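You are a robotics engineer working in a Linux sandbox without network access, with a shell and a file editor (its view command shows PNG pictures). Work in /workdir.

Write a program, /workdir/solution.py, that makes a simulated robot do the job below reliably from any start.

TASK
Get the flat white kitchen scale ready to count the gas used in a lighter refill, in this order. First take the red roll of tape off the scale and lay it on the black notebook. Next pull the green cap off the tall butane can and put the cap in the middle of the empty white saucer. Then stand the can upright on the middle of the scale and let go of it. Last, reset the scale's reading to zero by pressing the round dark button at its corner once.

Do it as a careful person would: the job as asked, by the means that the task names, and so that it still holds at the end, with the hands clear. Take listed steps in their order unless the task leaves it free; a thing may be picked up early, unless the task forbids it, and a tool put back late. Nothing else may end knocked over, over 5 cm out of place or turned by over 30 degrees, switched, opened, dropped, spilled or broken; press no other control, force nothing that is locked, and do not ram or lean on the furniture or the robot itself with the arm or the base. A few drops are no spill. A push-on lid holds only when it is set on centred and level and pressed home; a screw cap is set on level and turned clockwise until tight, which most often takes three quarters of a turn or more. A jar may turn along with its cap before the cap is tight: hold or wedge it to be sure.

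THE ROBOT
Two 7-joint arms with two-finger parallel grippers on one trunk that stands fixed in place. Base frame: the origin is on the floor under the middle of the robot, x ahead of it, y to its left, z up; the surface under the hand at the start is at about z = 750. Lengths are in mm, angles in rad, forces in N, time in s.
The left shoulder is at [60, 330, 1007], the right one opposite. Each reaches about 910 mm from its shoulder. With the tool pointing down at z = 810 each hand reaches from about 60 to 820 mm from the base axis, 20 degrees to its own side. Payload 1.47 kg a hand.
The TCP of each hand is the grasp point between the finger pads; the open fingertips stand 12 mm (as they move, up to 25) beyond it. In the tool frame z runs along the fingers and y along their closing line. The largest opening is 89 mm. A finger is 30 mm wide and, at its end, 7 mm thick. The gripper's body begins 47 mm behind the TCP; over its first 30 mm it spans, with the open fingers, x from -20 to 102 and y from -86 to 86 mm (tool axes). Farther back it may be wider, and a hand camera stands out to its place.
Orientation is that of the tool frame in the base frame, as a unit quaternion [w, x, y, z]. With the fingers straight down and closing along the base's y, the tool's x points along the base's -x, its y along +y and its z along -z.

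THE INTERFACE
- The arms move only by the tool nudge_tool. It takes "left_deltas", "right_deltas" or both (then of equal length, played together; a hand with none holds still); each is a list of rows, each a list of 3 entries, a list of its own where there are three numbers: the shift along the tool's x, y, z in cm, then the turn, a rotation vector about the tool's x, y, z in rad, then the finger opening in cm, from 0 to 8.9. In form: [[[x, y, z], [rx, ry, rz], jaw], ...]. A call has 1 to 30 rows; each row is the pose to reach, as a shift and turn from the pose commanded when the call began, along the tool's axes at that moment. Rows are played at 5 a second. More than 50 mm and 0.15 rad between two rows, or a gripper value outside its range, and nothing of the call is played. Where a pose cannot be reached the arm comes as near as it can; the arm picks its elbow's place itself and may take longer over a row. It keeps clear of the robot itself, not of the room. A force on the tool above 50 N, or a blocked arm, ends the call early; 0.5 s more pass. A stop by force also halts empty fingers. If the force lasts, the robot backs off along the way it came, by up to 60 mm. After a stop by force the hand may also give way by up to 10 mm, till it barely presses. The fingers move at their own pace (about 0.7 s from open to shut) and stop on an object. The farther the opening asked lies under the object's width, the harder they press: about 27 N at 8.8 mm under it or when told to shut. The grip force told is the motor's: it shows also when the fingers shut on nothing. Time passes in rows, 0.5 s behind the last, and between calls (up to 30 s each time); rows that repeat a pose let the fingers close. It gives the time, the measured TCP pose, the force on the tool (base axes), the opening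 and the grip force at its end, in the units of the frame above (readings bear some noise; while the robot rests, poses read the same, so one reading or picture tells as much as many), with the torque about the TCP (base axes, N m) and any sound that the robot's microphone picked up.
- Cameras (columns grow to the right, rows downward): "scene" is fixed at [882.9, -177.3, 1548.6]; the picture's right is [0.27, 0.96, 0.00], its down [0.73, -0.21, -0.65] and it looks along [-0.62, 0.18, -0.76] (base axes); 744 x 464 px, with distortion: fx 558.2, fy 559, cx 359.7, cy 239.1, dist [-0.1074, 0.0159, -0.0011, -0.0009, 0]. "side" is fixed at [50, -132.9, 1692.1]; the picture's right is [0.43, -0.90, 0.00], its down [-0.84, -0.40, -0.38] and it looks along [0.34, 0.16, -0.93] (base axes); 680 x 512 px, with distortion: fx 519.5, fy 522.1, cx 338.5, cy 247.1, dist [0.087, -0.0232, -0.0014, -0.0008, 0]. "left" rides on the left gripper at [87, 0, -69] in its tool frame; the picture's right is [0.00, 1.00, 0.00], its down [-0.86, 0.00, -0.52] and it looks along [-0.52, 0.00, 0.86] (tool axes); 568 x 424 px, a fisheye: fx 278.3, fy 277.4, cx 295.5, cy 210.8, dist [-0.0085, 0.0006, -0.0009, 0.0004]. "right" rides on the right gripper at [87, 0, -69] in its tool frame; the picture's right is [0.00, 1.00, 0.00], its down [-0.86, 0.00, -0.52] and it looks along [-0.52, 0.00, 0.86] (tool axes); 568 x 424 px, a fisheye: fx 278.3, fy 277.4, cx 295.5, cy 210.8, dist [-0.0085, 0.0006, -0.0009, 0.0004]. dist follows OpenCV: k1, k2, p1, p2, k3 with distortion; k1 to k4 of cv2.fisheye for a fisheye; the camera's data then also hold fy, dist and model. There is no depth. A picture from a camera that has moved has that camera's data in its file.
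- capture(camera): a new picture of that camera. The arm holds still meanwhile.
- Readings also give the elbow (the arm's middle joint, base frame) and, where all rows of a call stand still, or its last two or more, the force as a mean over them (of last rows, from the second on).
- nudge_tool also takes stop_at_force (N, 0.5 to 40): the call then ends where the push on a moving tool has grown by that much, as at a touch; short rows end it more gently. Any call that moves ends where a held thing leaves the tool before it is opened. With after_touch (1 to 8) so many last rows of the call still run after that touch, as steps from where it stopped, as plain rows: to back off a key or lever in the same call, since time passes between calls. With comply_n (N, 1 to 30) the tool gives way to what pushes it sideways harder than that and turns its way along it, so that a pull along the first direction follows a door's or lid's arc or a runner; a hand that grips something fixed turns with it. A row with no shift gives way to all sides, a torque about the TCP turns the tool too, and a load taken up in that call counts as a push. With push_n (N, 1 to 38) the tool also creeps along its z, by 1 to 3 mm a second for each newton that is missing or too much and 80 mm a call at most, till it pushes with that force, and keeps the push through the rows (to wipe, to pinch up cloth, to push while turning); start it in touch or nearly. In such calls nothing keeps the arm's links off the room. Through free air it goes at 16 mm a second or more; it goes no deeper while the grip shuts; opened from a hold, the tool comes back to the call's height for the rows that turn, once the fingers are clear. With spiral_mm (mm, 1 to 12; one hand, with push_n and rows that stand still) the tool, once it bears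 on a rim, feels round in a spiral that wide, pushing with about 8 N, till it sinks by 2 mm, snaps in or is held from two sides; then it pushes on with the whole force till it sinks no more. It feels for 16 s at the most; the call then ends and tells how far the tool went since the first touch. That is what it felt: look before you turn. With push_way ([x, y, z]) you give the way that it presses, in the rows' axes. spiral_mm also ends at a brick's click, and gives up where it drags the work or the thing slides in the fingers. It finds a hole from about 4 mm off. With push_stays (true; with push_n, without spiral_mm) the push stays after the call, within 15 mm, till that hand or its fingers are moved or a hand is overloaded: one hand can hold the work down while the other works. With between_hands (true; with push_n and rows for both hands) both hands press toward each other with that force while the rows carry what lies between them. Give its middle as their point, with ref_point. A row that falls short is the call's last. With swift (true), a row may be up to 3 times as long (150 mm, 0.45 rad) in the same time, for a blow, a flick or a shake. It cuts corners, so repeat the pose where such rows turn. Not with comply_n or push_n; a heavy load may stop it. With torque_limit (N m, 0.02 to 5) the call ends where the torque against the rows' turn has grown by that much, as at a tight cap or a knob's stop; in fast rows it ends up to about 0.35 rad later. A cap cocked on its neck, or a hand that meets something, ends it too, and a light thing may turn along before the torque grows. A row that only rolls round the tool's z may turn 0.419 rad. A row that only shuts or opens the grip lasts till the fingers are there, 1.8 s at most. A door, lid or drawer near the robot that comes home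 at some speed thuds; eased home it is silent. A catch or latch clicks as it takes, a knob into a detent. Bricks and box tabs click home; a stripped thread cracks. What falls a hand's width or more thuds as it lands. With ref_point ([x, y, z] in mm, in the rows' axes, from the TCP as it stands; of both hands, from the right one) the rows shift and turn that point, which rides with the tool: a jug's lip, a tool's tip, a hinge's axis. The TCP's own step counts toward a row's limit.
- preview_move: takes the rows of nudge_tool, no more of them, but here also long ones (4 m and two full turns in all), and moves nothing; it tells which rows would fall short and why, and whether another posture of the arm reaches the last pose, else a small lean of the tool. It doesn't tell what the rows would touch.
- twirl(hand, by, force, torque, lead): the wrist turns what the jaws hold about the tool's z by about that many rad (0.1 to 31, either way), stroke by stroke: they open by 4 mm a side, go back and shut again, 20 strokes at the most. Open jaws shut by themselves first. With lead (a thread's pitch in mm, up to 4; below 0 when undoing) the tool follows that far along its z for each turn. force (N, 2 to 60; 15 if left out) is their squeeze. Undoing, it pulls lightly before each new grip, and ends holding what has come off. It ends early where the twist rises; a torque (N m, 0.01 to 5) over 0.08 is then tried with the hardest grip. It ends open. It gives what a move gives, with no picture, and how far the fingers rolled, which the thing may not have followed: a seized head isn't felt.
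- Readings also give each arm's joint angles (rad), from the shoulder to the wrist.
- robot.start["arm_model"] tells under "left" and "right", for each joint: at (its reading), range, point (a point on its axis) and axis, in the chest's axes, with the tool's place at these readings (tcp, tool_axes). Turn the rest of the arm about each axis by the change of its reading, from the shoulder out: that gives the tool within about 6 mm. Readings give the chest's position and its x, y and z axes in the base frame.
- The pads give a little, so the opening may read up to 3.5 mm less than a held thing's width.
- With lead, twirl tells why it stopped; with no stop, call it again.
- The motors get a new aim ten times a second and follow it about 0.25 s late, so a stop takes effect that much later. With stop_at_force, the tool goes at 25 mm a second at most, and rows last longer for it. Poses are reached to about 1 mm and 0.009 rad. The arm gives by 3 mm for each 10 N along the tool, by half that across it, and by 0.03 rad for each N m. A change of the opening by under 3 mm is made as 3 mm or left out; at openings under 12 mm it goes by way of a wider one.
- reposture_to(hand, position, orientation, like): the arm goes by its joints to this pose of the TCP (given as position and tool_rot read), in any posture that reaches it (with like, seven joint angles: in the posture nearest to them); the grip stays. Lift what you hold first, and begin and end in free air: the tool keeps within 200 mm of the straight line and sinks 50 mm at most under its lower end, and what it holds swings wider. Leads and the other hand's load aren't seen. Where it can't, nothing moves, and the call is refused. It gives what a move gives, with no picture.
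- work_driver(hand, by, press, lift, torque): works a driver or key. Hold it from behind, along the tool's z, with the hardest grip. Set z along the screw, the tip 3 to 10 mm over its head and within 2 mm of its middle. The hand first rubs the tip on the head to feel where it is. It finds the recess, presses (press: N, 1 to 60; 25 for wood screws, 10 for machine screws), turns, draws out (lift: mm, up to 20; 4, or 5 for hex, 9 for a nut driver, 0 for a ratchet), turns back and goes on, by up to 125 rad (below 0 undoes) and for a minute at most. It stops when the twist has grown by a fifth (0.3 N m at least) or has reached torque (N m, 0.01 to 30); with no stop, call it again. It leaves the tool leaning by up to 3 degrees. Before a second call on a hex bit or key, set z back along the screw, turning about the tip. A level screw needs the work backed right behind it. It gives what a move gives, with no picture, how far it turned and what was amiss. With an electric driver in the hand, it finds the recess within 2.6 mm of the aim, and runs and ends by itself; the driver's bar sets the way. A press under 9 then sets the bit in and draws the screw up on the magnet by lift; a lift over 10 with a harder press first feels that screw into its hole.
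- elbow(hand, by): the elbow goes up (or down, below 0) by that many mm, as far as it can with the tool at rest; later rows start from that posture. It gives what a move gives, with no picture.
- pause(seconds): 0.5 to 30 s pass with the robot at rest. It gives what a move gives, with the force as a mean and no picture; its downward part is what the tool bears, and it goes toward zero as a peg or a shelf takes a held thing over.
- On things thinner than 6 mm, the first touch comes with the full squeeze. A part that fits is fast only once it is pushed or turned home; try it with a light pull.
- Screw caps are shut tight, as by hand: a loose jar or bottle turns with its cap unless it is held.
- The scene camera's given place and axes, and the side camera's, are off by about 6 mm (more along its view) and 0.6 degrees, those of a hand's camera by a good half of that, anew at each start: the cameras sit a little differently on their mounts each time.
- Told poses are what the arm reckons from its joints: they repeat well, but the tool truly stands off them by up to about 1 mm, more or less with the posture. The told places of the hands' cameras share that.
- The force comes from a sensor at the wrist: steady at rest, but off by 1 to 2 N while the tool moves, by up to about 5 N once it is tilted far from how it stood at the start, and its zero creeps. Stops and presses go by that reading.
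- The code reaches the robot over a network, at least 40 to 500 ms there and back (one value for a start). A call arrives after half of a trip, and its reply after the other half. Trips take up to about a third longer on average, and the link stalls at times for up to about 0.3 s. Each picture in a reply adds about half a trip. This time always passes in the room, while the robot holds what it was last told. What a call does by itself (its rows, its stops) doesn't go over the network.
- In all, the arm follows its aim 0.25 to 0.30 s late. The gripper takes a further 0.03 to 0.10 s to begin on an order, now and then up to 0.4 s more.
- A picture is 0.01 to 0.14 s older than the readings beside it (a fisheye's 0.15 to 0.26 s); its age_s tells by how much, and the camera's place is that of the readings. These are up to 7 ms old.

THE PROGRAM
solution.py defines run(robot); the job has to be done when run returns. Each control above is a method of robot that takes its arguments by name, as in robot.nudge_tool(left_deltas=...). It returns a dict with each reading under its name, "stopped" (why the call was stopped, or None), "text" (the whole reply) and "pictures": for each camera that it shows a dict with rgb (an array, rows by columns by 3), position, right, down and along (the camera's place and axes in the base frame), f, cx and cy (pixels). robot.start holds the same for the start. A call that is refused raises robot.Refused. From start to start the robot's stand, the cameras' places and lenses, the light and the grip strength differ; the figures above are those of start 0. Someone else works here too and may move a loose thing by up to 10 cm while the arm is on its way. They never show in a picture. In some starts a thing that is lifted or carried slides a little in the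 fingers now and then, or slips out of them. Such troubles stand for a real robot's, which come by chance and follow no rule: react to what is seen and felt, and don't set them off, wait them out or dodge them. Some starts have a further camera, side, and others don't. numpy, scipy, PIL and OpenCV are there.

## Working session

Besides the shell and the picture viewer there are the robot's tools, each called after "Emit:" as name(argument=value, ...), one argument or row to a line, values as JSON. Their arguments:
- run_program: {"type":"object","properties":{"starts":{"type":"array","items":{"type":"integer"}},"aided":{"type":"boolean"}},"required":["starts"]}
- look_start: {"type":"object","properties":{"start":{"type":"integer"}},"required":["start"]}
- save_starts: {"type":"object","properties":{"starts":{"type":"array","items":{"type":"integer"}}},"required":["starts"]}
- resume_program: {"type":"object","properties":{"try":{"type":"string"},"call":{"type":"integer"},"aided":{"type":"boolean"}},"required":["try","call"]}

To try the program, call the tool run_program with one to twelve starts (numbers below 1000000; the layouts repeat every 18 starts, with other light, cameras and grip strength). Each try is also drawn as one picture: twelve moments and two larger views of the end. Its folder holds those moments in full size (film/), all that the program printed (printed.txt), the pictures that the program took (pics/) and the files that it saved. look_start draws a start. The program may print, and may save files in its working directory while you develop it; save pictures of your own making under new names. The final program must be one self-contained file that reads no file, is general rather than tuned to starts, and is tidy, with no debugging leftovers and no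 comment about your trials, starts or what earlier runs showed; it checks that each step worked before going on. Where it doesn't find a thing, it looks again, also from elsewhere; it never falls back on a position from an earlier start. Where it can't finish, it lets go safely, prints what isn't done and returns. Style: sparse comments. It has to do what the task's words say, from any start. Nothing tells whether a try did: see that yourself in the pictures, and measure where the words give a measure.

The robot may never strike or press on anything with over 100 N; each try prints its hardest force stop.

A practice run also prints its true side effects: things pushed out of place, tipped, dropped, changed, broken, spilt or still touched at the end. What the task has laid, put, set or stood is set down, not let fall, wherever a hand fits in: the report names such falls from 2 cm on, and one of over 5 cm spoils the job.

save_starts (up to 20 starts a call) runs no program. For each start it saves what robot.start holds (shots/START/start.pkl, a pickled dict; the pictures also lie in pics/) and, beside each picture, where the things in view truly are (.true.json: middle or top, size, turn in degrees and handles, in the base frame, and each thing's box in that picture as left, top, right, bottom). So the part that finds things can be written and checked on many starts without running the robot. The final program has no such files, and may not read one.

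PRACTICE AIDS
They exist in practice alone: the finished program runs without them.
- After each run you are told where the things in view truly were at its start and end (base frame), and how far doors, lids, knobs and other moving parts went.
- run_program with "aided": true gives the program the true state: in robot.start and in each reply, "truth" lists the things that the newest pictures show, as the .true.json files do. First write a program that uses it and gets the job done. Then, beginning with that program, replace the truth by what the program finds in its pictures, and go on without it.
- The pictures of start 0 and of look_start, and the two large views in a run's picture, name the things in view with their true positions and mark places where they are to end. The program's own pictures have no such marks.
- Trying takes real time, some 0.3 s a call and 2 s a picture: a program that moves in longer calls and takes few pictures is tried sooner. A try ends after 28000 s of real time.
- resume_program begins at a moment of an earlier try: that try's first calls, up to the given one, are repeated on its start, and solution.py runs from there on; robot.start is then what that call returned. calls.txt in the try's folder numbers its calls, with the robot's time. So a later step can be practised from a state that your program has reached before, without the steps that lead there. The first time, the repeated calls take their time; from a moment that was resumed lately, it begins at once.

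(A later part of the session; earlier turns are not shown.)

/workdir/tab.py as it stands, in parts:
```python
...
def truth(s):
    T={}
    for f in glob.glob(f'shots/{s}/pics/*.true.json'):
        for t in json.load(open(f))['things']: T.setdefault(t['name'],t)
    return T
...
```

View /workdir/v/a.png

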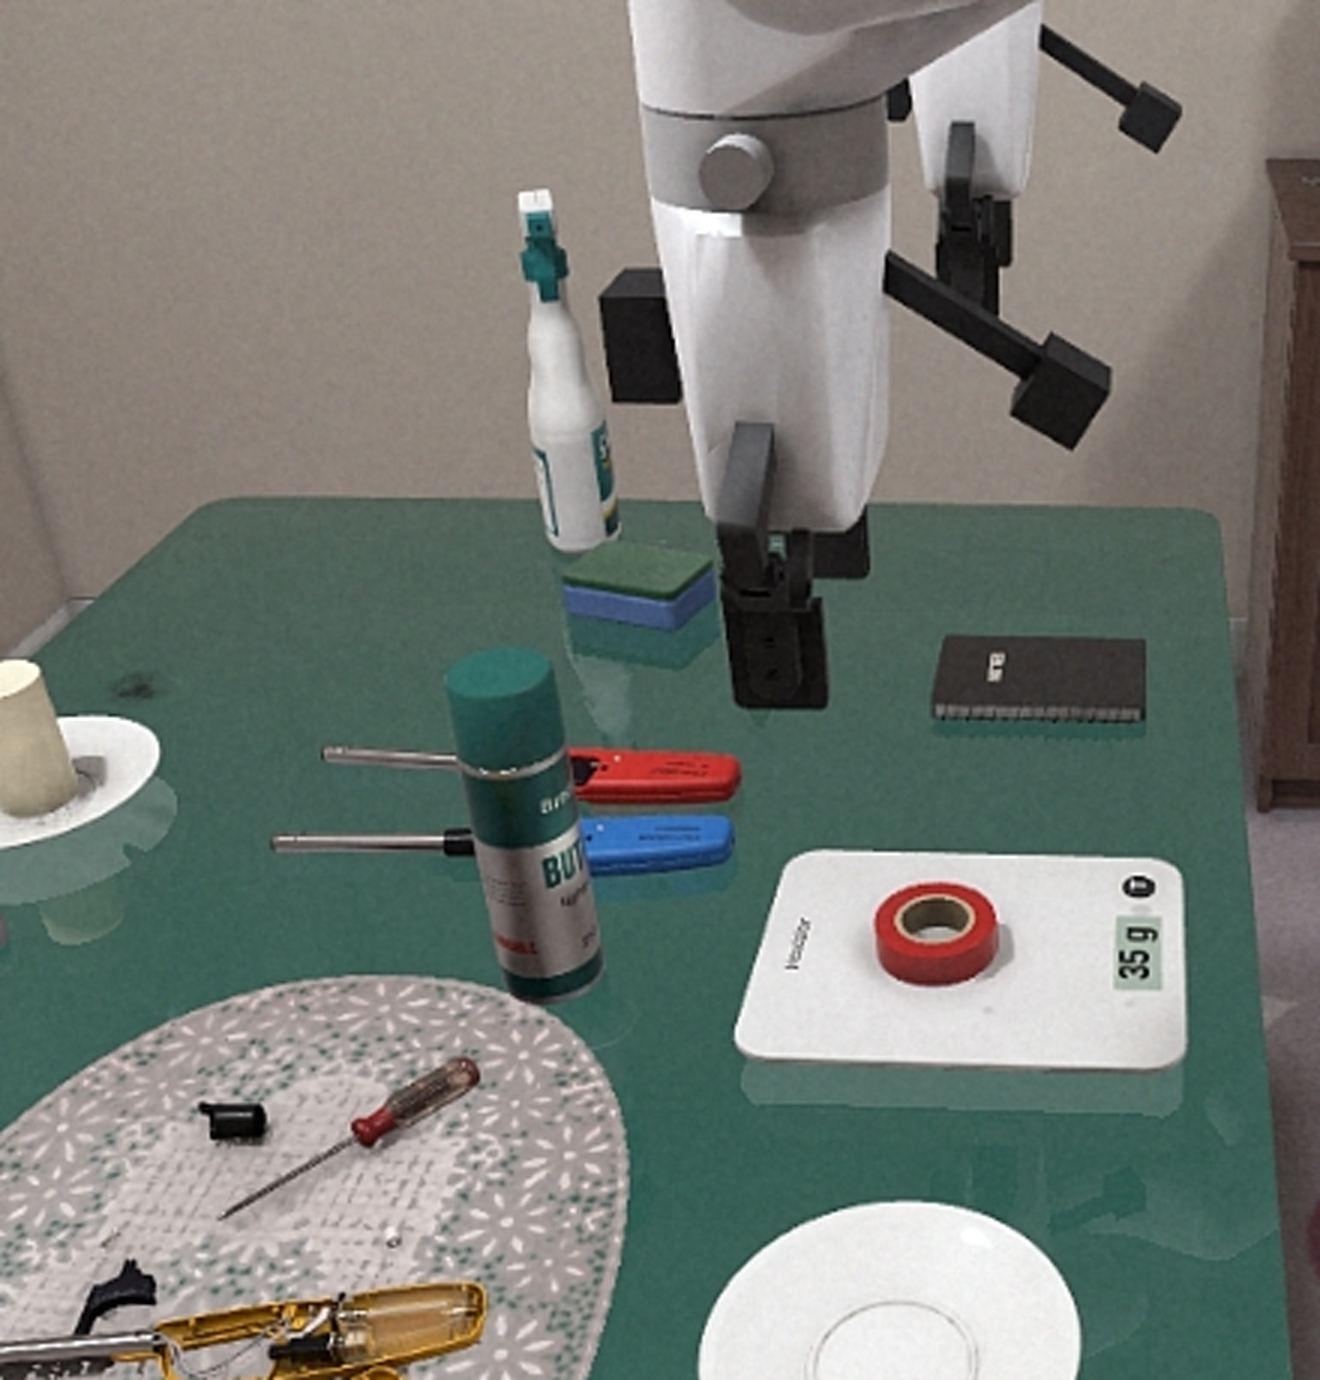

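```bash
cd /workdir; cat > kin.py <<'E'
import numpy as np,pickle
from scipy.spatial.transform import Rotation as Rot
st=pickle.load(open('shots/0/start.pkl','rb'))
def fk(hand,q,pts=False):
    m=st['arm_model'][hand]; R=np.eye(3); t=np.zeros(3); P=[];A=[]
    for a,p,q0,qi in zip(m['axis'],m['point'],m['at'],q):
        a=np.array(a);p=np.array(p)
        P.append(R@p+t+[0,0,1007]);A.append(R@a)
        Ri=Rot.from_rotvec(a*(qi-q0)).as_matrix(); t=t+R@(p-Ri@p); R=R@Ri
    pos=R@np.array(m['tcp'])+t+[0,0,1007]; Rt=R@np.array(m['tool_axes']).T
    return (pos,Rt,np.array(P),np.array(A)) if pts else (pos,Rt)
def ik(hand,q,pos,R,n=60):
    q=np.array(q,float); rg=np.array(st['arm_model'][hand]['range'])
    for _ in range(n):
        p,Rt,P,A=fk(hand,q,True)
        e=np.r_[(pos-p)/300,Rot.from_matrix(R@Rt.T).as_rotvec()]
        if np.abs(e).max()<1e-4:break
        J=np.vstack([np.cross(A,p-P).T/300,A.T])
        dq=J.T@np.linalg.solve(J@J.T+1e-3*np.eye(6),e)
        q=np.clip(q+dq*min(1,0.2/np.abs(dq).max()),rg[:,0],rg[:,1])
    return q,np.abs(e).max()
def tool(az,dip,camup=True):
    az,dip=np.radians([az,dip])
    z=np.array([np.cos(az)*np.cos(dip),np.sin(az)*np.cos(dip),-np.sin(dip)])
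    x=np.array([np.cos(az)*np.sin(dip),np.sin(az)*np.sin(dip),np.cos(dip)])*(1 if camup else -1)
    return np.c_[x,np.cross(z,x),z]
def path(hand,q,poses):
    for pos,R in poses:
        p0,R0=fk(hand,q); rv=Rot.from_matrix(R0.T@R).as_rotvec()
        for s in np.linspace(0,1,20)[1:]:
            q,e=ik(hand,q,p0+(np.array(pos)-p0)*s,R0@Rot.from_rotvec(rv*s).as_matrix())
        print(pos,np.round(q,2),round(e,4),'elbow',fk(hand,q,True)[2][3].round(),'wrist',fk(hand,q,True)[2][5].round())
    return q
if __name__=='__main__':
  for y in (0,100):
    for az,dip in ((45,30),(60,30),(30,30),(45,20)):
        print(y,az,dip)
        path('right',st['right_joint angles'],[([400,y-250,950],tool(0,90,False)),([400,y-250,950],tool(-90,90,False)),([400,y-250,950],tool(az,90)),([500,y-120,900],tool(az,dip)),([619,y+8,830],tool(az,dip)),([418,y,850],tool(az,dip)),([418-60,y-60,900],tool(az,dip))])
E
python3 kin.py
```

```text
0 45 30
[400, -250, 950] [ 0.97 -0.5  -0.67  2.46 -0.34  1.11 -2.62] 0.0 elbow [  27. -435. 1284.] wrist [ 334. -288. 1197.]
[400, -250, 950] [ 0.67 -0.43 -0.4   2.47 -0.18  1.07 -1.18] 0.0001 elbow [  13. -394. 1294.] wrist [ 330. -279. 1197.]
[400, -250, 950] [ 0.53 -0.41 -0.28  2.47 -0.12  1.06 -0.45] 0.0 elbow [   8. -378. 1296.] wrist [ 328. -275. 1197.]
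[500, -120, 900] [ 2.02 -0.9  -1.62  2.77  0.29 -0.64 -1.18] 0.0 elbow [ 206. -515. 1188.] wrist [ 289. -231.  999.]
[619, 8, 830] [ 2.74 -1.13 -2.02  2.13  0.31 -0.66 -1.26] 0.0 elbow [ 331. -392. 1112.] wrist [ 409. -100.  933.]
[418, 0, 850] [ 2.74 -1.09 -1.87  2.7   0.36 -1.21 -1.12] 0.0 elbow [ 325. -389. 1129.] wrist [ 207. -115.  945.]
[358, -60, 900] [ 2.43 -0.97 -1.53  3.01  0.54 -1.23 -1.08] 0.0 elbow [ 276. -448. 1174.] wrist [ 147. -177.  992.]
0 60 30
[400, -250, 950] [ 0.97 -0.5  -0.67  2.46 -0.34  1.11 -2.62] 0.0 elbow [  27. -435. 1284.] wrist [ 334. -288. 1197.]
[400, -250, 950] [ 0.67 -0.43 -0.4   2.47 -0.18  1.07 -1.18] 0.0001 elbow [  13. -394. 1294.] wrist [ 330. -279. 1197.]
[400, -250, 950] [ 0.58 -0.41 -0.32  2.47 -0.14  1.07 -0.69] 0.0 elbow [   9. -383. 1295.] wrist [ 329. -276. 1197.]
[500, -120, 900] [ 1.88 -1.05 -1.47  2.61  0.92 -0.26 -2.01] 0.0 elbow [ 187. -553. 1158.] wrist [ 342. -257. 1051.]
[619, 8, 830] [ 2.58 -1.26 -1.81  2.02  0.78 -0.36 -2.02] 0.0 elbow [ 327. -437. 1084.] wrist [ 461. -129.  982.]
[418, 0, 850] [ 2.42 -1.52 -1.63  2.69  0.56 -0.98 -1.86] 0.0 elbow [ 314. -484. 1020.] wrist [ 254. -139.  992.]
[358, -60, 900] [ 2.15 -1.45 -1.37  2.97  0.8  -0.98 -1.84] 0.0 elbow [ 262. -544. 1053.] wrist [ 193. -200. 1041.]
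0 30 30
[400, -250, 950] [ 0.97 -0.5  -0.67  2.46 -0.34  1.11 -2.62] 0.0 elbow [  27. -435. 1284.] wrist [ 334. -288. 1197.]
[400, -250, 950] [ 0.67 -0.43 -0.4   2.47 -0.18  1.07 -1.18] 0.0001 elbow [  13. -394. 1294.] wrist [ 330. -279. 1197.]
[400, -250, 950] [ 0.49 -0.4  -0.24  2.47 -0.11  1.06 -0.2 ] 0.0001 elbow [   6. -373. 1297.] wrist [ 328. -274. 1197.]
[500, -120, 900] [ 1.35  0.42 -1.1   2.76 -0.45 -0.99  0.48] 0.0 elbow [ 136. -203. 1265.] wrist [ 303. -274.  965.]
[619, 8, 830] [ 1.13  0.89 -0.76  2.12 -0.31 -0.82  0.74] 0.0 elbow [ 200. -118. 1163.] wrist [ 435. -157.  905.]
[418, 0, 850] [ 1.78  0.63 -0.89  2.75  0.16 -0.93  0.55] 0.0 elbow [  58. -127. 1225.] wrist [ 225. -158.  917.]
[358, -60, 900] [ 2.24  0.15 -1.19  3.04  0.47 -0.94  0.12] 0.0 elbow [  59. -251. 1294.] wrist [ 145. -194.  958.]
0 45 20
[400, -250, 950] [ 0.97 -0.5  -0.67  2.46 -0.34  1.11 -2.62] 0.0 elbow [  27. -435. 1284.] wrist [ 334. -288. 1197.]
[400, -250, 950] [ 0.67 -0.43 -0.4   2.47 -0.18  1.07 -1.18] 0.0001 elbow [  13. -394. 1294.] wrist [ 330. -279. 1197.]
[400, -250, 950] [ 0.53 -0.41 -0.28  2.47 -0.12  1.06 -0.45] 0.0 elbow [   8. -378. 1296.] wrist [ 328. -275. 1197.]
[500, -120, 900] [ 2.04 -1.14 -1.77  2.79  0.01 -0.8  -1.25] 0.0 elbow [ 228. -549. 1119.] wrist [ 279. -239.  962.]
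[619, 8, 830] [ 2.66 -1.38 -1.96  2.14  0.02 -0.78 -1.3 ] 0.0 elbow [ 341. -423. 1042.] wrist [ 398. -109.  895.]
[418, 0, 850] [ 2.7  -1.38 -1.94  2.7   0.05 -1.38 -1.29] 0.0 elbow [ 345. -409. 1044.] wrist [ 197. -118.  914.]
[358, -60, 900] [ 2.52 -1.27 -1.78  3.02  0.18 -1.49 -1.26] 0.0 elbow [ 320. -453. 1082.] wrist [ 137. -179.  962.]
100 45 30
[400, -150, 950] [ 1.07 -0.31 -0.55  2.36 -0.18  1.05 -2.5 ] 0.0 elbow [  62. -384. 1300.] wrist [ 339. -195. 1197.]
[400, -150, 950] [ 0.86 -0.28 -0.35  2.36 -0.11  1.04 -0.99] 0.0001 elbow [  51. -367. 1302.] wrist [ 336. -191. 1197.]
[400, -150, 950] [ 0.76 -0.27 -0.25  2.37 -0.08  1.04 -0.23] 0.0 elbow [  47. -360. 1303.] wrist [ 335. -190. 1197.]
[500, -20, 900] [ 2.51 -0.79 -1.79  2.6   0.36 -0.8  -1.01] 0.0 elbow [ 266. -416. 1204.] wrist [ 289. -140.  988.]
[619, 108, 830] [ 3.05 -1.2  -2.03  1.84  0.5  -0.7  -1.37] 0.009 elbow [ 345. -308. 1091.] wrist [412.   2. 940.]
[418, 100, 850] [ 3.05 -1.26 -1.83  2.38  0.5  -1.29 -1.27] 0.005 elbow [ 346. -304. 1084.] wrist [209.  -8. 954.]
[358, 40, 900] [ 2.91 -1.18 -1.63  2.68  0.64 -1.43 -1.22] 0.0 elbow [ 337. -342. 1116.] wrist [ 147.  -70. 1001.]
100 60 30
[400, -150, 950] [ 1.07 -0.31 -0.55  2.36 -0.18  1.05 -2.5 ] 0.0 elbow [  62. -384. 1300.] wrist [ 339. -195. 1197.]
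[400, -150, 950] [ 0.86 -0.28 -0.35  2.36 -0.11  1.04 -0.99] 0.0001 elbow [  51. -367. 1302.] wrist [ 336. -191. 1197.]
[400, -150, 950] [ 0.79 -0.28 -0.28  2.37 -0.09  1.04 -0.49] 0.0 elbow [  49. -362. 1303.] wrist [ 336. -190. 1197.]
[500, -20, 900] [ 1.39  0.14 -0.89  2.39  2.12  0.62 -2.41] 0.0 elbow [ 113. -266. 1293.] wrist [ 363. -155. 1072.]
[619, 108, 830] [ 1.19  0.83 -0.71  1.76  2.26  0.75 -2.12] 0.0 elbow [ 183. -117. 1175.] wrist [466. -28. 988.]
[418, 100, 850] [ 1.63  0.35 -0.78  2.32  2.65  0.57 -2.58] 0.0 elbow [  88. -192. 1269.] wrist [ 292.  -37. 1029.]
[358, 40, 900] [ 1.69 -0.15 -0.84  2.55  2.83  0.35 -3.04] 0.0 elbow [ 100. -335. 1302.] wrist [ 263. -109. 1089.]
100 30 30
[400, -150, 950] [ 1.07 -0.31 -0.55  2.36 -0.18  1.05 -2.5 ] 0.0 elbow [  62. -384. 1300.] wrist [ 339. -195. 1197.]
[400, -150, 950] [ 0.86 -0.28 -0.35  2.36 -0.11  1.04 -0.99] 0.0001 elbow [  51. -367. 1302.] wrist [ 336. -191. 1197.]
[400, -150, 950] [ 0.73 -0.27 -0.22  2.37 -0.07  1.04  0.02] 0.0001 elbow [  46. -358. 1303.] wrist [ 335. -189. 1197.]
[500, -20, 900] [-1.56 -0.49  2.12  2.62 -0.17 -0.81  0.53] 0.0 elbow [ 102. -167. 1253.] wrist [ 306. -176.  967.]
[619, 108, 830] [-1.91 -0.96  2.42  1.9  -0.17 -0.6   0.75] 0.0 elbow [ 179.  -93. 1142.] wrist [436. -58. 905.]
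[418, 100, 850] [-1.18 -0.78  2.21  2.49  0.27 -0.65  0.64] 0.0 elbow [  12. -103. 1193.] wrist [229. -61. 921.]
[358, 40, 900] [-0.72 -0.54  1.91  2.79  0.45 -0.63  0.45] 0.0 elbow [ -31. -184. 1250.] wrist [ 160. -113.  964.]
100 45 20
[400, -150, 950] [ 1.07 -0.31 -0.55  2.36 -0.18  1.05 -2.5 ] 0.0 elbow [  62. -384. 1300.] wrist [ 339. -195. 1197.]
[400, -150, 950] [ 0.86 -0.28 -0.35  2.36 -0.11  1.04 -0.99] 0.0001 elbow [  51. -367. 1302.] wrist [ 336. -191. 1197.]
[400, -150, 950] [ 0.76 -0.27 -0.25  2.37 -0.08  1.04 -0.23] 0.0 elbow [  47. -360. 1303.] wrist [ 335. -190. 1197.]
[500, -20, 900] [ 2.58 -0.91 -1.97  2.62  0.02 -1.01 -0.89] 0.0 elbow [ 293. -418. 1170.] wrist [ 283. -154.  939.]
[619, 108, 830] [ 3.05 -1.27 -2.14  1.89  0.06 -0.82 -1.04] 0.001 elbow [ 351. -311. 1068.] wrist [400. -19. 878.]
[418, 100, 850] [ 3.05 -1.4  -1.91  2.4   0.18 -1.41 -1.26] 0.0017 elbow [ 355. -306. 1039.] wrist [198. -19. 912.]
[358, 40, 900] [ 2.94 -1.32 -1.76  2.71  0.31 -1.59 -1.24] 0.0 elbow [ 351. -336. 1069.] wrist [137. -79. 961.]
```

```bash
cd /workdir; python3 - <<'E'
from kin import *
for y in (0,100):
  for off in (35,45,55):
    azc=np.degrees(np.arctan2(y+8+330,559))+off; azs=np.degrees(np.arctan2(y+330,358))+off
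    print(y,off,azc,azs)
    d=np.array([np.cos(np.radians(azc)),np.sin(np.radians(azc)),0])
    path('right',st['right_joint angles'],[([400,y-280,950],tool(0,90,False)),([450,y-250,1000],tool(90,90)),(np.array([619,y+8,950])-d*130,tool(azc,8)),([619,y+8,850],tool(azc,8)),([418,y,880],tool(azs,8)),([418,y-100,900],tool(azs,8))])
E
```

```text
0 35 66.15930450834438 77.66948113202108
[400, -280, 950] [ 0.94 -0.55 -0.71  2.48 -0.38  1.13 -2.66] 0.0 elbow [  17. -446. 1278.] wrist [ 333. -315. 1197.]
[450, -250, 1000] [ 0.73 -0.29 -0.48  2.21 -0.14  1.2  -1.24] 0.0 elbow [  46. -375. 1301.] wrist [ 378. -274. 1247.]
[ 566.45464178 -110.90746541  950.        ] [ 0.95  0.34 -0.94  2.33  2.    1.41 -2.48] 0.0 elbow [ 168. -252. 1273.] wrist [ 428. -308. 1044.]
[619, 8, 850] [ 0.91  0.77 -0.67  2.02  2.38  1.4  -2.5 ] 0.0 elbow [ 230. -165. 1188.] wrist [ 482. -189.  944.]
[418, 0, 880] [ 1.13  0.3  -0.77  2.59  2.14  1.42 -2.75] 0.0 elbow [ 145. -235. 1276.] wrist [ 339. -223.  984.]
[418, -100, 900] [ 0.99  0.17 -0.97  2.67  1.79  1.48 -2.74] 0.0 elbow [ 140. -288. 1291.] wrist [ 339. -323. 1004.]
0 45 76.15930450834438 87.66948113202108
[400, -280, 950] [ 0.94 -0.55 -0.71  2.48 -0.38  1.13 -2.66] 0.0 elbow [  17. -446. 1278.] wrist [ 333. -315. 1197.]
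[450, -250, 1000] [ 0.73 -0.29 -0.48  2.21 -0.14  1.2  -1.24] 0.0 elbow [  46. -375. 1301.] wrist [ 378. -274. 1247.]
[ 587.90098852 -118.22539952  950.        ] [ 0.65  0.46 -0.74  2.12  1.83  1.57 -2.43] 0.0 elbow [ 213. -259. 1252.] wrist [ 483. -336. 1041.]
[619, 8, 850] [ 0.7   0.79 -0.54  1.89  2.14  1.46 -2.49] 0.0 elbow [ 260. -195. 1182.] wrist [ 518. -210.  944.]
[418, 0, 880] [ 0.87  0.35 -0.59  2.48  1.91  1.48 -2.72] 0.0 elbow [ 172. -241. 1268.] wrist [ 378. -233.  983.]
[418, -100, 900] [ 0.73  0.26 -0.76  2.53  1.62  1.59 -2.72] 0.0 elbow [ 168. -281. 1280.] wrist [ 377. -333. 1003.]
0 55 86.15930450834438 97.66948113202108
[400, -280, 950] [ 0.94 -0.55 -0.71  2.48 -0.38  1.13 -2.66] 0.0 elbow [  17. -446. 1278.] wrist [ 333. -315. 1197.]
[450, -250, 1000] [ 0.73 -0.29 -0.48  2.21 -0.14  1.2  -1.24] 0.0 elbow [  46. -375. 1301.] wrist [ 378. -274. 1247.]
[ 610.29226299 -121.70803875  950.        ] [ 0.44  0.6  -0.6   1.87  1.7   1.71 -2.38] 0.0 elbow [ 255. -270. 1223.] wrist [ 542. -354. 1039.]
[619, 8, 850] [ 0.56  0.84 -0.44  1.73  1.93  1.53 -2.46] 0.0 elbow [ 285. -216. 1166.] wrist [ 556. -224.  943.]
[418, 0, 880] [ 0.72  0.42 -0.49  2.34  1.71  1.56 -2.69] 0.0 elbow [ 197. -243. 1256.] wrist [ 417. -237.  982.]
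[418, -100, 900] [ 0.58  0.35 -0.63  2.38  1.47  1.69 -2.7 ] 0.0 elbow [ 195. -279. 1268.] wrist [ 417. -337. 1003.]
100 35 73.08019181476524 85.22065123062393
[400, -180, 950] [ 1.04 -0.37 -0.58  2.4  -0.23  1.07 -2.53] 0.0 elbow [  52. -402. 1296.] wrist [ 338. -224. 1197.]
[450, -150, 1000] [ 0.88 -0.17 -0.42  2.11 -0.07  1.19 -1.08] 0.0 elbow [  75. -345. 1304.] wrist [ 383. -186. 1247.]
[581.16571469 -16.37269336 950.        ] [ 0.77  0.4  -0.58  2.14  2.02  1.3  -2.45] 0.0 elbow [ 191. -243. 1260.] wrist [ 466. -228. 1042.]
[619, 108, 850] [ 0.81  0.82 -0.43  1.77  2.31  1.22 -2.49] 0.0 elbow [ 246. -166. 1172.] wrist [ 506. -104.  944.]
[418, 100, 880] [ 0.97  0.39 -0.41  2.35  2.18  1.3  -2.7 ] 0.0 elbow [ 166. -213. 1259.] wrist [ 366. -131.  982.]
[418, 0, 900] [ 0.85  0.24 -0.55  2.52  1.92  1.39 -2.7 ] 0.0 elbow [ 155. -263. 1281.] wrist [ 366. -231. 1002.]
100 45 83.08019181476524 95.22065123062393
[400, -180, 950] [ 1.04 -0.37 -0.58  2.4  -0.23  1.07 -2.53] 0.0 elbow [  52. -402. 1296.] wrist [ 338. -224. 1197.]
[450, -150, 1000] [ 0.88 -0.17 -0.42  2.11 -0.07  1.19 -1.08] 0.0 elbow [  75. -345. 1304.] wrist [ 383. -186. 1247.]
[603.33759405 -21.05304739 950.        ] [ 0.59  0.54 -0.49  1.93  1.84  1.46 -2.37] 0.0 elbow [ 232. -246. 1235.] wrist [ 522. -250. 1038.]
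[619, 108, 850] [ 0.67  0.87 -0.34  1.64  2.08  1.31 -2.43] 0.0 elbow [ 272. -185. 1157.] wrist [ 542. -121.  942.]
[418, 100, 880] [ 0.81  0.45 -0.32  2.24  1.95  1.37 -2.65] 0.0 elbow [ 191. -216. 1249.] wrist [ 404. -137.  981.]
[418, 0, 900] [ 0.7   0.32 -0.45  2.39  1.72  1.49 -2.66] 0.0 elbow [ 180. -259. 1270.] wrist [ 404. -237. 1001.]
100 55 93.08019181476524 105.22065123062393
[400, -180, 950] [ 1.04 -0.37 -0.58  2.4  -0.23  1.07 -2.53] 0.0 elbow [  52. -402. 1296.] wrist [ 338. -224. 1197.]
[450, -150, 1000] [ 0.88 -0.17 -0.42  2.11 -0.07  1.19 -1.08] 0.0 elbow [  75. -345. 1304.] wrist [ 383. -186. 1247.]
[625.98536769 -21.81218987 950.        ] [ 0.43  0.7  -0.4   1.65  1.7   1.6  -2.29] 0.0 elbow [ 273. -255. 1201.] wrist [ 582. -262. 1034.]
[619, 108, 850] [ 0.56  0.96 -0.28  1.46  1.87  1.4  -2.37] 0.0 elbow [ 296. -200. 1134.] wrist [ 579. -131.  938.]
[418, 100, 880] [ 0.7   0.53 -0.26  2.11  1.75  1.46 -2.6 ] 0.0 elbow [ 215. -217. 1235.] wrist [ 442. -137.  979.]
[418, 0, 900] [ 0.59  0.41 -0.37  2.24  1.55  1.59 -2.63] 0.0 elbow [ 205. -257. 1257.] wrist [ 444. -237. 1000.]
```

```bash
cd /workdir; cat > solution.py <<'E'
import numpy as np
from scipy.spatial.transform import Rotation as Rot

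UP = np.array([0.0, 0.0, 1.0])


def tool(az, dip):
    az, dip = np.radians([az, dip])
    z = np.array([np.cos(az) * np.cos(dip), np.sin(az) * np.cos(dip), -np.sin(dip)])
    x = np.array([np.cos(az) * np.sin(dip), np.sin(az) * np.sin(dip), np.cos(dip)])
    return np.c_[x, np.cross(z, x), z]


class Arm:
    def __init__(self, io, name):
        self.io, self.name, self.jaw = io, name, 89.0

    def read(self, key):
        return np.array(self.io.last[f"{self.name}_{key}"], float)

    pos = property(lambda s: s.read("position"))
    rot = property(lambda s: Rot.from_quat(np.roll(s.read("tool_rot"), -1)).as_matrix())

    def go(self, pos=None, rot=None, jaw=None, step=35.0, turn=0.12, **kw):
        p0, r0 = self.pos, self.rot
        pos = p0 if pos is None else np.array(pos, float)
        rot = r0 if rot is None else rot
        if jaw is not None:
            self.jaw = jaw
        d = r0.T @ (pos - p0)
        w = Rot.from_matrix(r0.T @ rot).as_rotvec()
        n = int(np.ceil(max(np.linalg.norm(d) / step, np.linalg.norm(w) / turn, 1)))
        assert n <= 30
        rows = [[list(d * s / 10), list(w * s), self.jaw / 10] for s in np.arange(1, n + 1) / n]
        r = self.io.call("nudge_tool", **{self.name + "_deltas": rows}, **kw)
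        print(self.name, 'to', pos.round(1), 'err', (self.pos - pos).round(1), Rot.from_matrix(rot.T @ self.rot).as_rotvec().round(3),
              'F', self.read('contact_force'), 'w', self.read('grip_width'), self.read('grip_force'), 'q', self.read('joint angles').round(2), r['stopped'], list(r['pictures']), r['time_s'])
        return r


class IO:
    def __init__(self, robot):
        self.robot, self.last = robot, dict(robot.start)
        self.truth = {t['name']: t for t in robot.start['truth']['things']} if isinstance(robot.start['truth'], dict) else {t['name']: t for t in robot.start['truth']}

    def call(self, name, **kw):
        r = getattr(self.robot, name)(**kw)
        self.last.update(r)
        tr = r.get('truth') or []
        if isinstance(tr, dict): tr = tr['things']
        for t in tr: self.truth[t['name']] = t
        return r


def run(robot):
    io = IO(robot)
    L, R = Arm(io, 'left'), Arm(io, 'right')
    def T(n):
        io.call('capture', camera='scene')
        return np.array(io.truth[n].get('centre', io.truth[n].get('top')))
    D = tool(180, 90)
    t = T('insulating tape')
    L.go([400, t[1] + 280, 1080], D)
    r = R.go([t[0], t[1], 900], D)
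    print(r['text'], r.keys())
    r = io.call('capture', camera='right'); print(r['text'])
    t = T('insulating tape')
    R.go([t[0], t[1], 830], D)
    io.call('capture', camera='right')
    R.go([t[0], t[1], 791], D, stop_at_force=8)
    r = R.go(jaw=55); print(r['text'])
    R.go(R.pos + UP * 20, D)
    io.call('capture', camera='right')
    n = T('notebook')
    R.go([n[0], n[1], 811], D)
    io.call('capture', camera='right')
    r = R.go([n[0], n[1], 775], D, stop_at_force=4, step=3); print(r['text'])
    R.go(jaw=89)
    R.go([n[0], n[1], 950], D)
    io.call('capture', camera='right')
    c = T('butane can')
    L.go([c[0] - 30, c[1], 1060], D)
    io.call('capture', camera='left')
    L.go([c[0] - 60, c[1] + 150, 1060], D)
    io.call('capture', camera='left')
    az = np.degrees(np.arctan2(c[1] + 330, c[0] - 60)) + 45
    G = tool(az, 6)
    u = tool(az, 0)[:, 2]
    R.go([450, c[1] - 250, 1000], tool(90, 90))
    R.go(np.r_[c[:2], 950] - u * 140, G)
    io.call('capture', camera='right')
    R.go(np.r_[c[:2], 850] - u * 100, G)
    io.call('capture', camera='right')
    c = T('butane can')
    R.go(np.r_[c[:2], 850] - u * 50, G)
    io.call('capture', camera='right')
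    R.go(np.r_[c[:2], 850], G, stop_at_force=5)
    io.call('capture', camera='right')
    R.go(jaw=0)
    io.call('capture', camera='right')
    C = tool(az, 90)
    k = T('can cap')
    L.go([k[0], k[1], 1030], C)
    io.call('capture', camera='left')
    L.go([k[0], k[1], 960], C)
    io.call('capture', camera='left')
    r = L.go([k[0], k[1], 919], C, stop_at_force=5); print(r['text'])
    io.call('capture', camera='left')
    io.call('capture', camera='right')
    r = L.go(jaw=44); print(r['text'])
    T('can cap')
    for i in range(10):
        r = io.call('nudge_tool', left_deltas=[[[0, 0, -0.4], [0, 0, 0], L.jaw / 10]])
        T('can cap')
        print(r['text'], io.truth['can cap'], io.truth['butane can'])
    L.go(L.pos + UP * 20, C)
    io.call('capture', camera='left')
    io.call('capture', camera='right')
    s = T('parts saucer')
    L.go([s[0], s[1], L.pos[2]], C)
    io.call('capture', camera='left')
    L.go([s[0], s[1], 820], C)
    io.call('capture', camera='left')
    r = L.go([s[0], s[1], 770], C, stop_at_force=4, step=3); print(r['text'])
    L.go(jaw=70)
    L.go([s[0], s[1], 950], C)
    io.call('capture', camera='left')
    p = T('kitchen scale pan')
    R.go(R.pos + UP * 32, G)
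    io.call('capture', camera='right')
    az = np.degrees(np.arctan2(p[1] + 330, p[0] - 60)) + 45
    G = tool(az, 6)
    u = tool(az, 0)[:, 2]
    R.go([p[0], p[1], R.pos[2]], G, step=20)
    io.call('capture', camera='right')
    r = R.go([p[0], p[1], 855], G, stop_at_force=4, step=3); print(r['text'])
    R.go(jaw=89)
    R.go(R.pos - u * 100 + UP * 20, G)
    io.call('capture', camera='right')
    R.go(R.pos - u * 60 + UP * 100, G)
    b = T('kitchen scale tare button')
    L.go([b[0] - 20, b[1] + 150, 1020], D, jaw=0)
    L.go([b[0], b[1], 1020], D, jaw=0)
    io.call('capture', camera='left')
    L.go([b[0], b[1], 850], D, jaw=0)
    io.call('capture', camera='left')
    L.go([b[0], b[1], 810], D, jaw=0)
    io.call('capture', camera='left')
    r = L.go([b[0], b[1], 785], D, stop_at_force=6, step=2); print(r['text'])
    T('kitchen scale tare button'); print(io.truth['kitchen scale tare button'])
    L.go([b[0], b[1], 850], D, jaw=0)
    io.call('capture', camera='left')
    L.go([b[0], b[1], 1020], D, jaw=0)
    io.call('capture', camera='left')
    T('can cap')
E
```

```text
(no output)
```

Emit:
run_program(
  starts=[0],
  aided=true,
)

```text
start 0: the program crashed; ended at 77 s after 73 calls; force stops 0; side effects: butane can is still touched; picture: runs/003_start0/film.png
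truly, at the start (base frame, mm): insulating tape middle [418.0, 0.0, 777.0], turned -90.0 degrees; notebook middle [380.0, -300.0, 756.0], turned -90.0 degrees; butane can middle [619.0, 8.0, 828.0], turned -90.0 degrees; kitchen scale pan top [418.0, 0.0, 768.0], turned -90.0 degrees; kitchen scale tare button middle [314.0, -55.0, 769.0], slid to -0.0 (shut 0.0, open 2.0); parts saucer middle [410.0, 250.0, 760.0], turned -90.0 degrees; can cap middle [618.0, 7.0, 911.0], turned -90.0 degrees; kitchen scale middle [400.0, 0.0, 759.0], turned -90.0 degrees; nozzle insulator middle [637.0, 195.0, 754.0], turned -62.0 degrees; yellow lighter flame lever middle [643.0, 236.0, 760.0], turned to 0.0 degrees (shut -14.0, open 14.0); yellow lighter gas lever middle [649.0, 251.0, 762.0], slid to -0.0 (shut 0.0, open 4.0); small screwdriver middle [675.0, 143.0, 758.0], turned 51.0 degrees; gas lighter middle [712.0, 267.0, 758.0], turned 12.0 degrees; lighter cover middle [648.0, 335.0, 755.0], turned 58.0 degrees; gas hose middle [680.0, 260.0, 757.0]; ignition wire middle [686.0, 265.0, 761.0]
truly, at the end (base frame, mm): insulating tape middle [381.0, -300.0, 772.0], turned -90.0 degrees; notebook middle [380.0, -300.0, 756.0], turned -90.0 degrees; butane can middle [619.0, 8.0, 828.0], turned -90.0 degrees; kitchen scale pan top [418.0, 0.0, 768.0], turned -90.0 degrees; kitchen scale tare button middle [314.0, -55.0, 769.0], slid to -0.0 (shut 0.0, open 2.0); can cap middle [618.0, 7.0, 911.0], turned -90.0 degrees; lighter cover middle [625.0, -93.0, 764.0], turned 3.0 degrees; lighter trigger middle [648.0, -89.0, 759.0], turned -90.0 degrees; gas lighter middle [681.0, -90.0, 757.0], turned 3.0 degrees; small screwdriver middle [675.0, 143.0, 758.0], turned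 51.0 degrees; lighter collar middle [740.0, 134.0, 759.0], turned -174.0 degrees; lighter cover middle [635.0, -166.0, 764.0], turned -4.0 degrees; lighter trigger middle [658.0, -165.0, 759.0], turned -90.0 degrees; gas lighter middle [692.0, -170.0, 757.0], turned -4.0 degrees; nozzle insulator middle [637.0, 195.0, 754.0], turned -62.0 degrees; kitchen scale middle [400.0, 0.0, 759.0], turned -90.0 degrees
truly, parts that move: kitchen scale tare button slides from 0 (shut) to 2 (open) mm: -0 at the start, -0 to -0 on the way, -0 at the end; yellow lighter flame lever turns from -14 (shut) to 14 (open) degrees: 0 at the start, 0 to 0 on the way, 0 at the end; yellow lighter gas lever slides from 0 (shut) to 4 (open) mm: -0 at the start, -0 to -0 on the way, -0 at the end
t axes: [[1.0, 0.0, 0.0], [0.0, 1.0, 0.0], [0.0, 0.0, 1.0]] {'name': 'can cap', 'centre': [618.0, 7.0, 911.0], 'size': [54.0, 54.0, 39.0], 'yaw': -90.0, 'tilt': 1, 'foot_top_z': [891.0, 931.0]} {'name': 'butane can', 'centre': [619.0, 8.0, 828.0], 'size': [52.0, 52.0, 156.0], 'yaw': -90.0, 'tilt': 1, 'foot_top_z': [750.0, 907.0]}
time_s: 71.5
left_position: [590.1, 82.5, 1058.7]
left_tool_rot: [-0.001, 0.455, 0.891, -0.003]
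left_contact_force: [0.2, 0.1, -0.1]
left_wrist_torque: [-0.01, 0.04, -0.01]
left_grip_width: 44.3
left_grip_force: 0.0
left_joint angles: [-0.194, 1.353, 2.189, 1.157, -1.599, 2.218, -3.06]
left_elbow: [342.1, 341.9, 1099.9]
left hand out of reach, approached as far as the arm can: row 1 (row 1: joint 7 at its end (1 is at the shoulder); short by 5.0 mm and 0.0 rad)
right_position: [618.7, 8.4, 849.7]
right_tool_rot: [-0.41, 0.585, 0.46, 0.527]
right_contact_force: [-1.1, -0.2, 2.2]
right_wrist_torque: [-0.4, -0.06, -0.08]
right_grip_width: 51.5
right_grip_force: 26.9
right_joint angles: [0.532, 0.75, -0.337, 1.883, 2.075, 1.389, -2.566]
right_elbow: [272.0, -225.0, 1187.9]
left joints allow a turn about the tool's z of: [0.0, -6.109]
chest position: [0.0, -0.0, 1006.9]
chest axes: [[1.0, 0.0, 0.0], [0.0, 1.0, 0.0], [0.0, 0.0, 1.0]] {'name': 'can cap', 'centre': [618.0, 7.0, 911.0], 'size': [54.0, 54.0, 39.0], 'yaw': -90.0, 'tilt': 1, 'foot_top_z': [891.0, 931.0]} {'name': 'butane can', 'centre': [619.0, 8.0, 828.0], 'size': [52.0, 52.0, 156.0], 'yaw': -90.0, 'tilt': 1, 'foot_top_z': [750.0, 907.0]}
left to [ 590.1   82.5 1078.7] err [  0.   0. -20.] [ 0.005 -0.004 -0.868] F [ 0.2  0.1 -0.1] w 44.3 0.0 q [-0.19  1.35  2.19  1.16 -1.6   2.22 -3.06] None [] 72.9
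left to [ 410.   250.  1058.7] err [ 176.3 -163.3   -0.6] [ 0.017 -0.008 -0.859] F [0.1 0.1 0. ] w 44.3 0.1 q [-0.2   1.38  2.22  1.18 -1.61  2.24 -3.06] None [] 75.1
left to [410. 250. 820.] err [ 164.9 -151.3  222.1] [ 0.015 -0.009 -0.806] F [ 0.5  0.4 -0.1] w 44.3 0.1 q [-0.26  1.46  2.26  1.32 -1.61  2.26 -3.06] None [] 76.4
Traceback (most recent call last):
  File "solution.py", line 124, in run
    r = L.go([s[0], s[1], 770], C, stop_at_force=4, step=3); print(r['text'])
  File "solution.py", line 33, in go
    assert n <= 30
           ^^^^^^^
AssertionError
```

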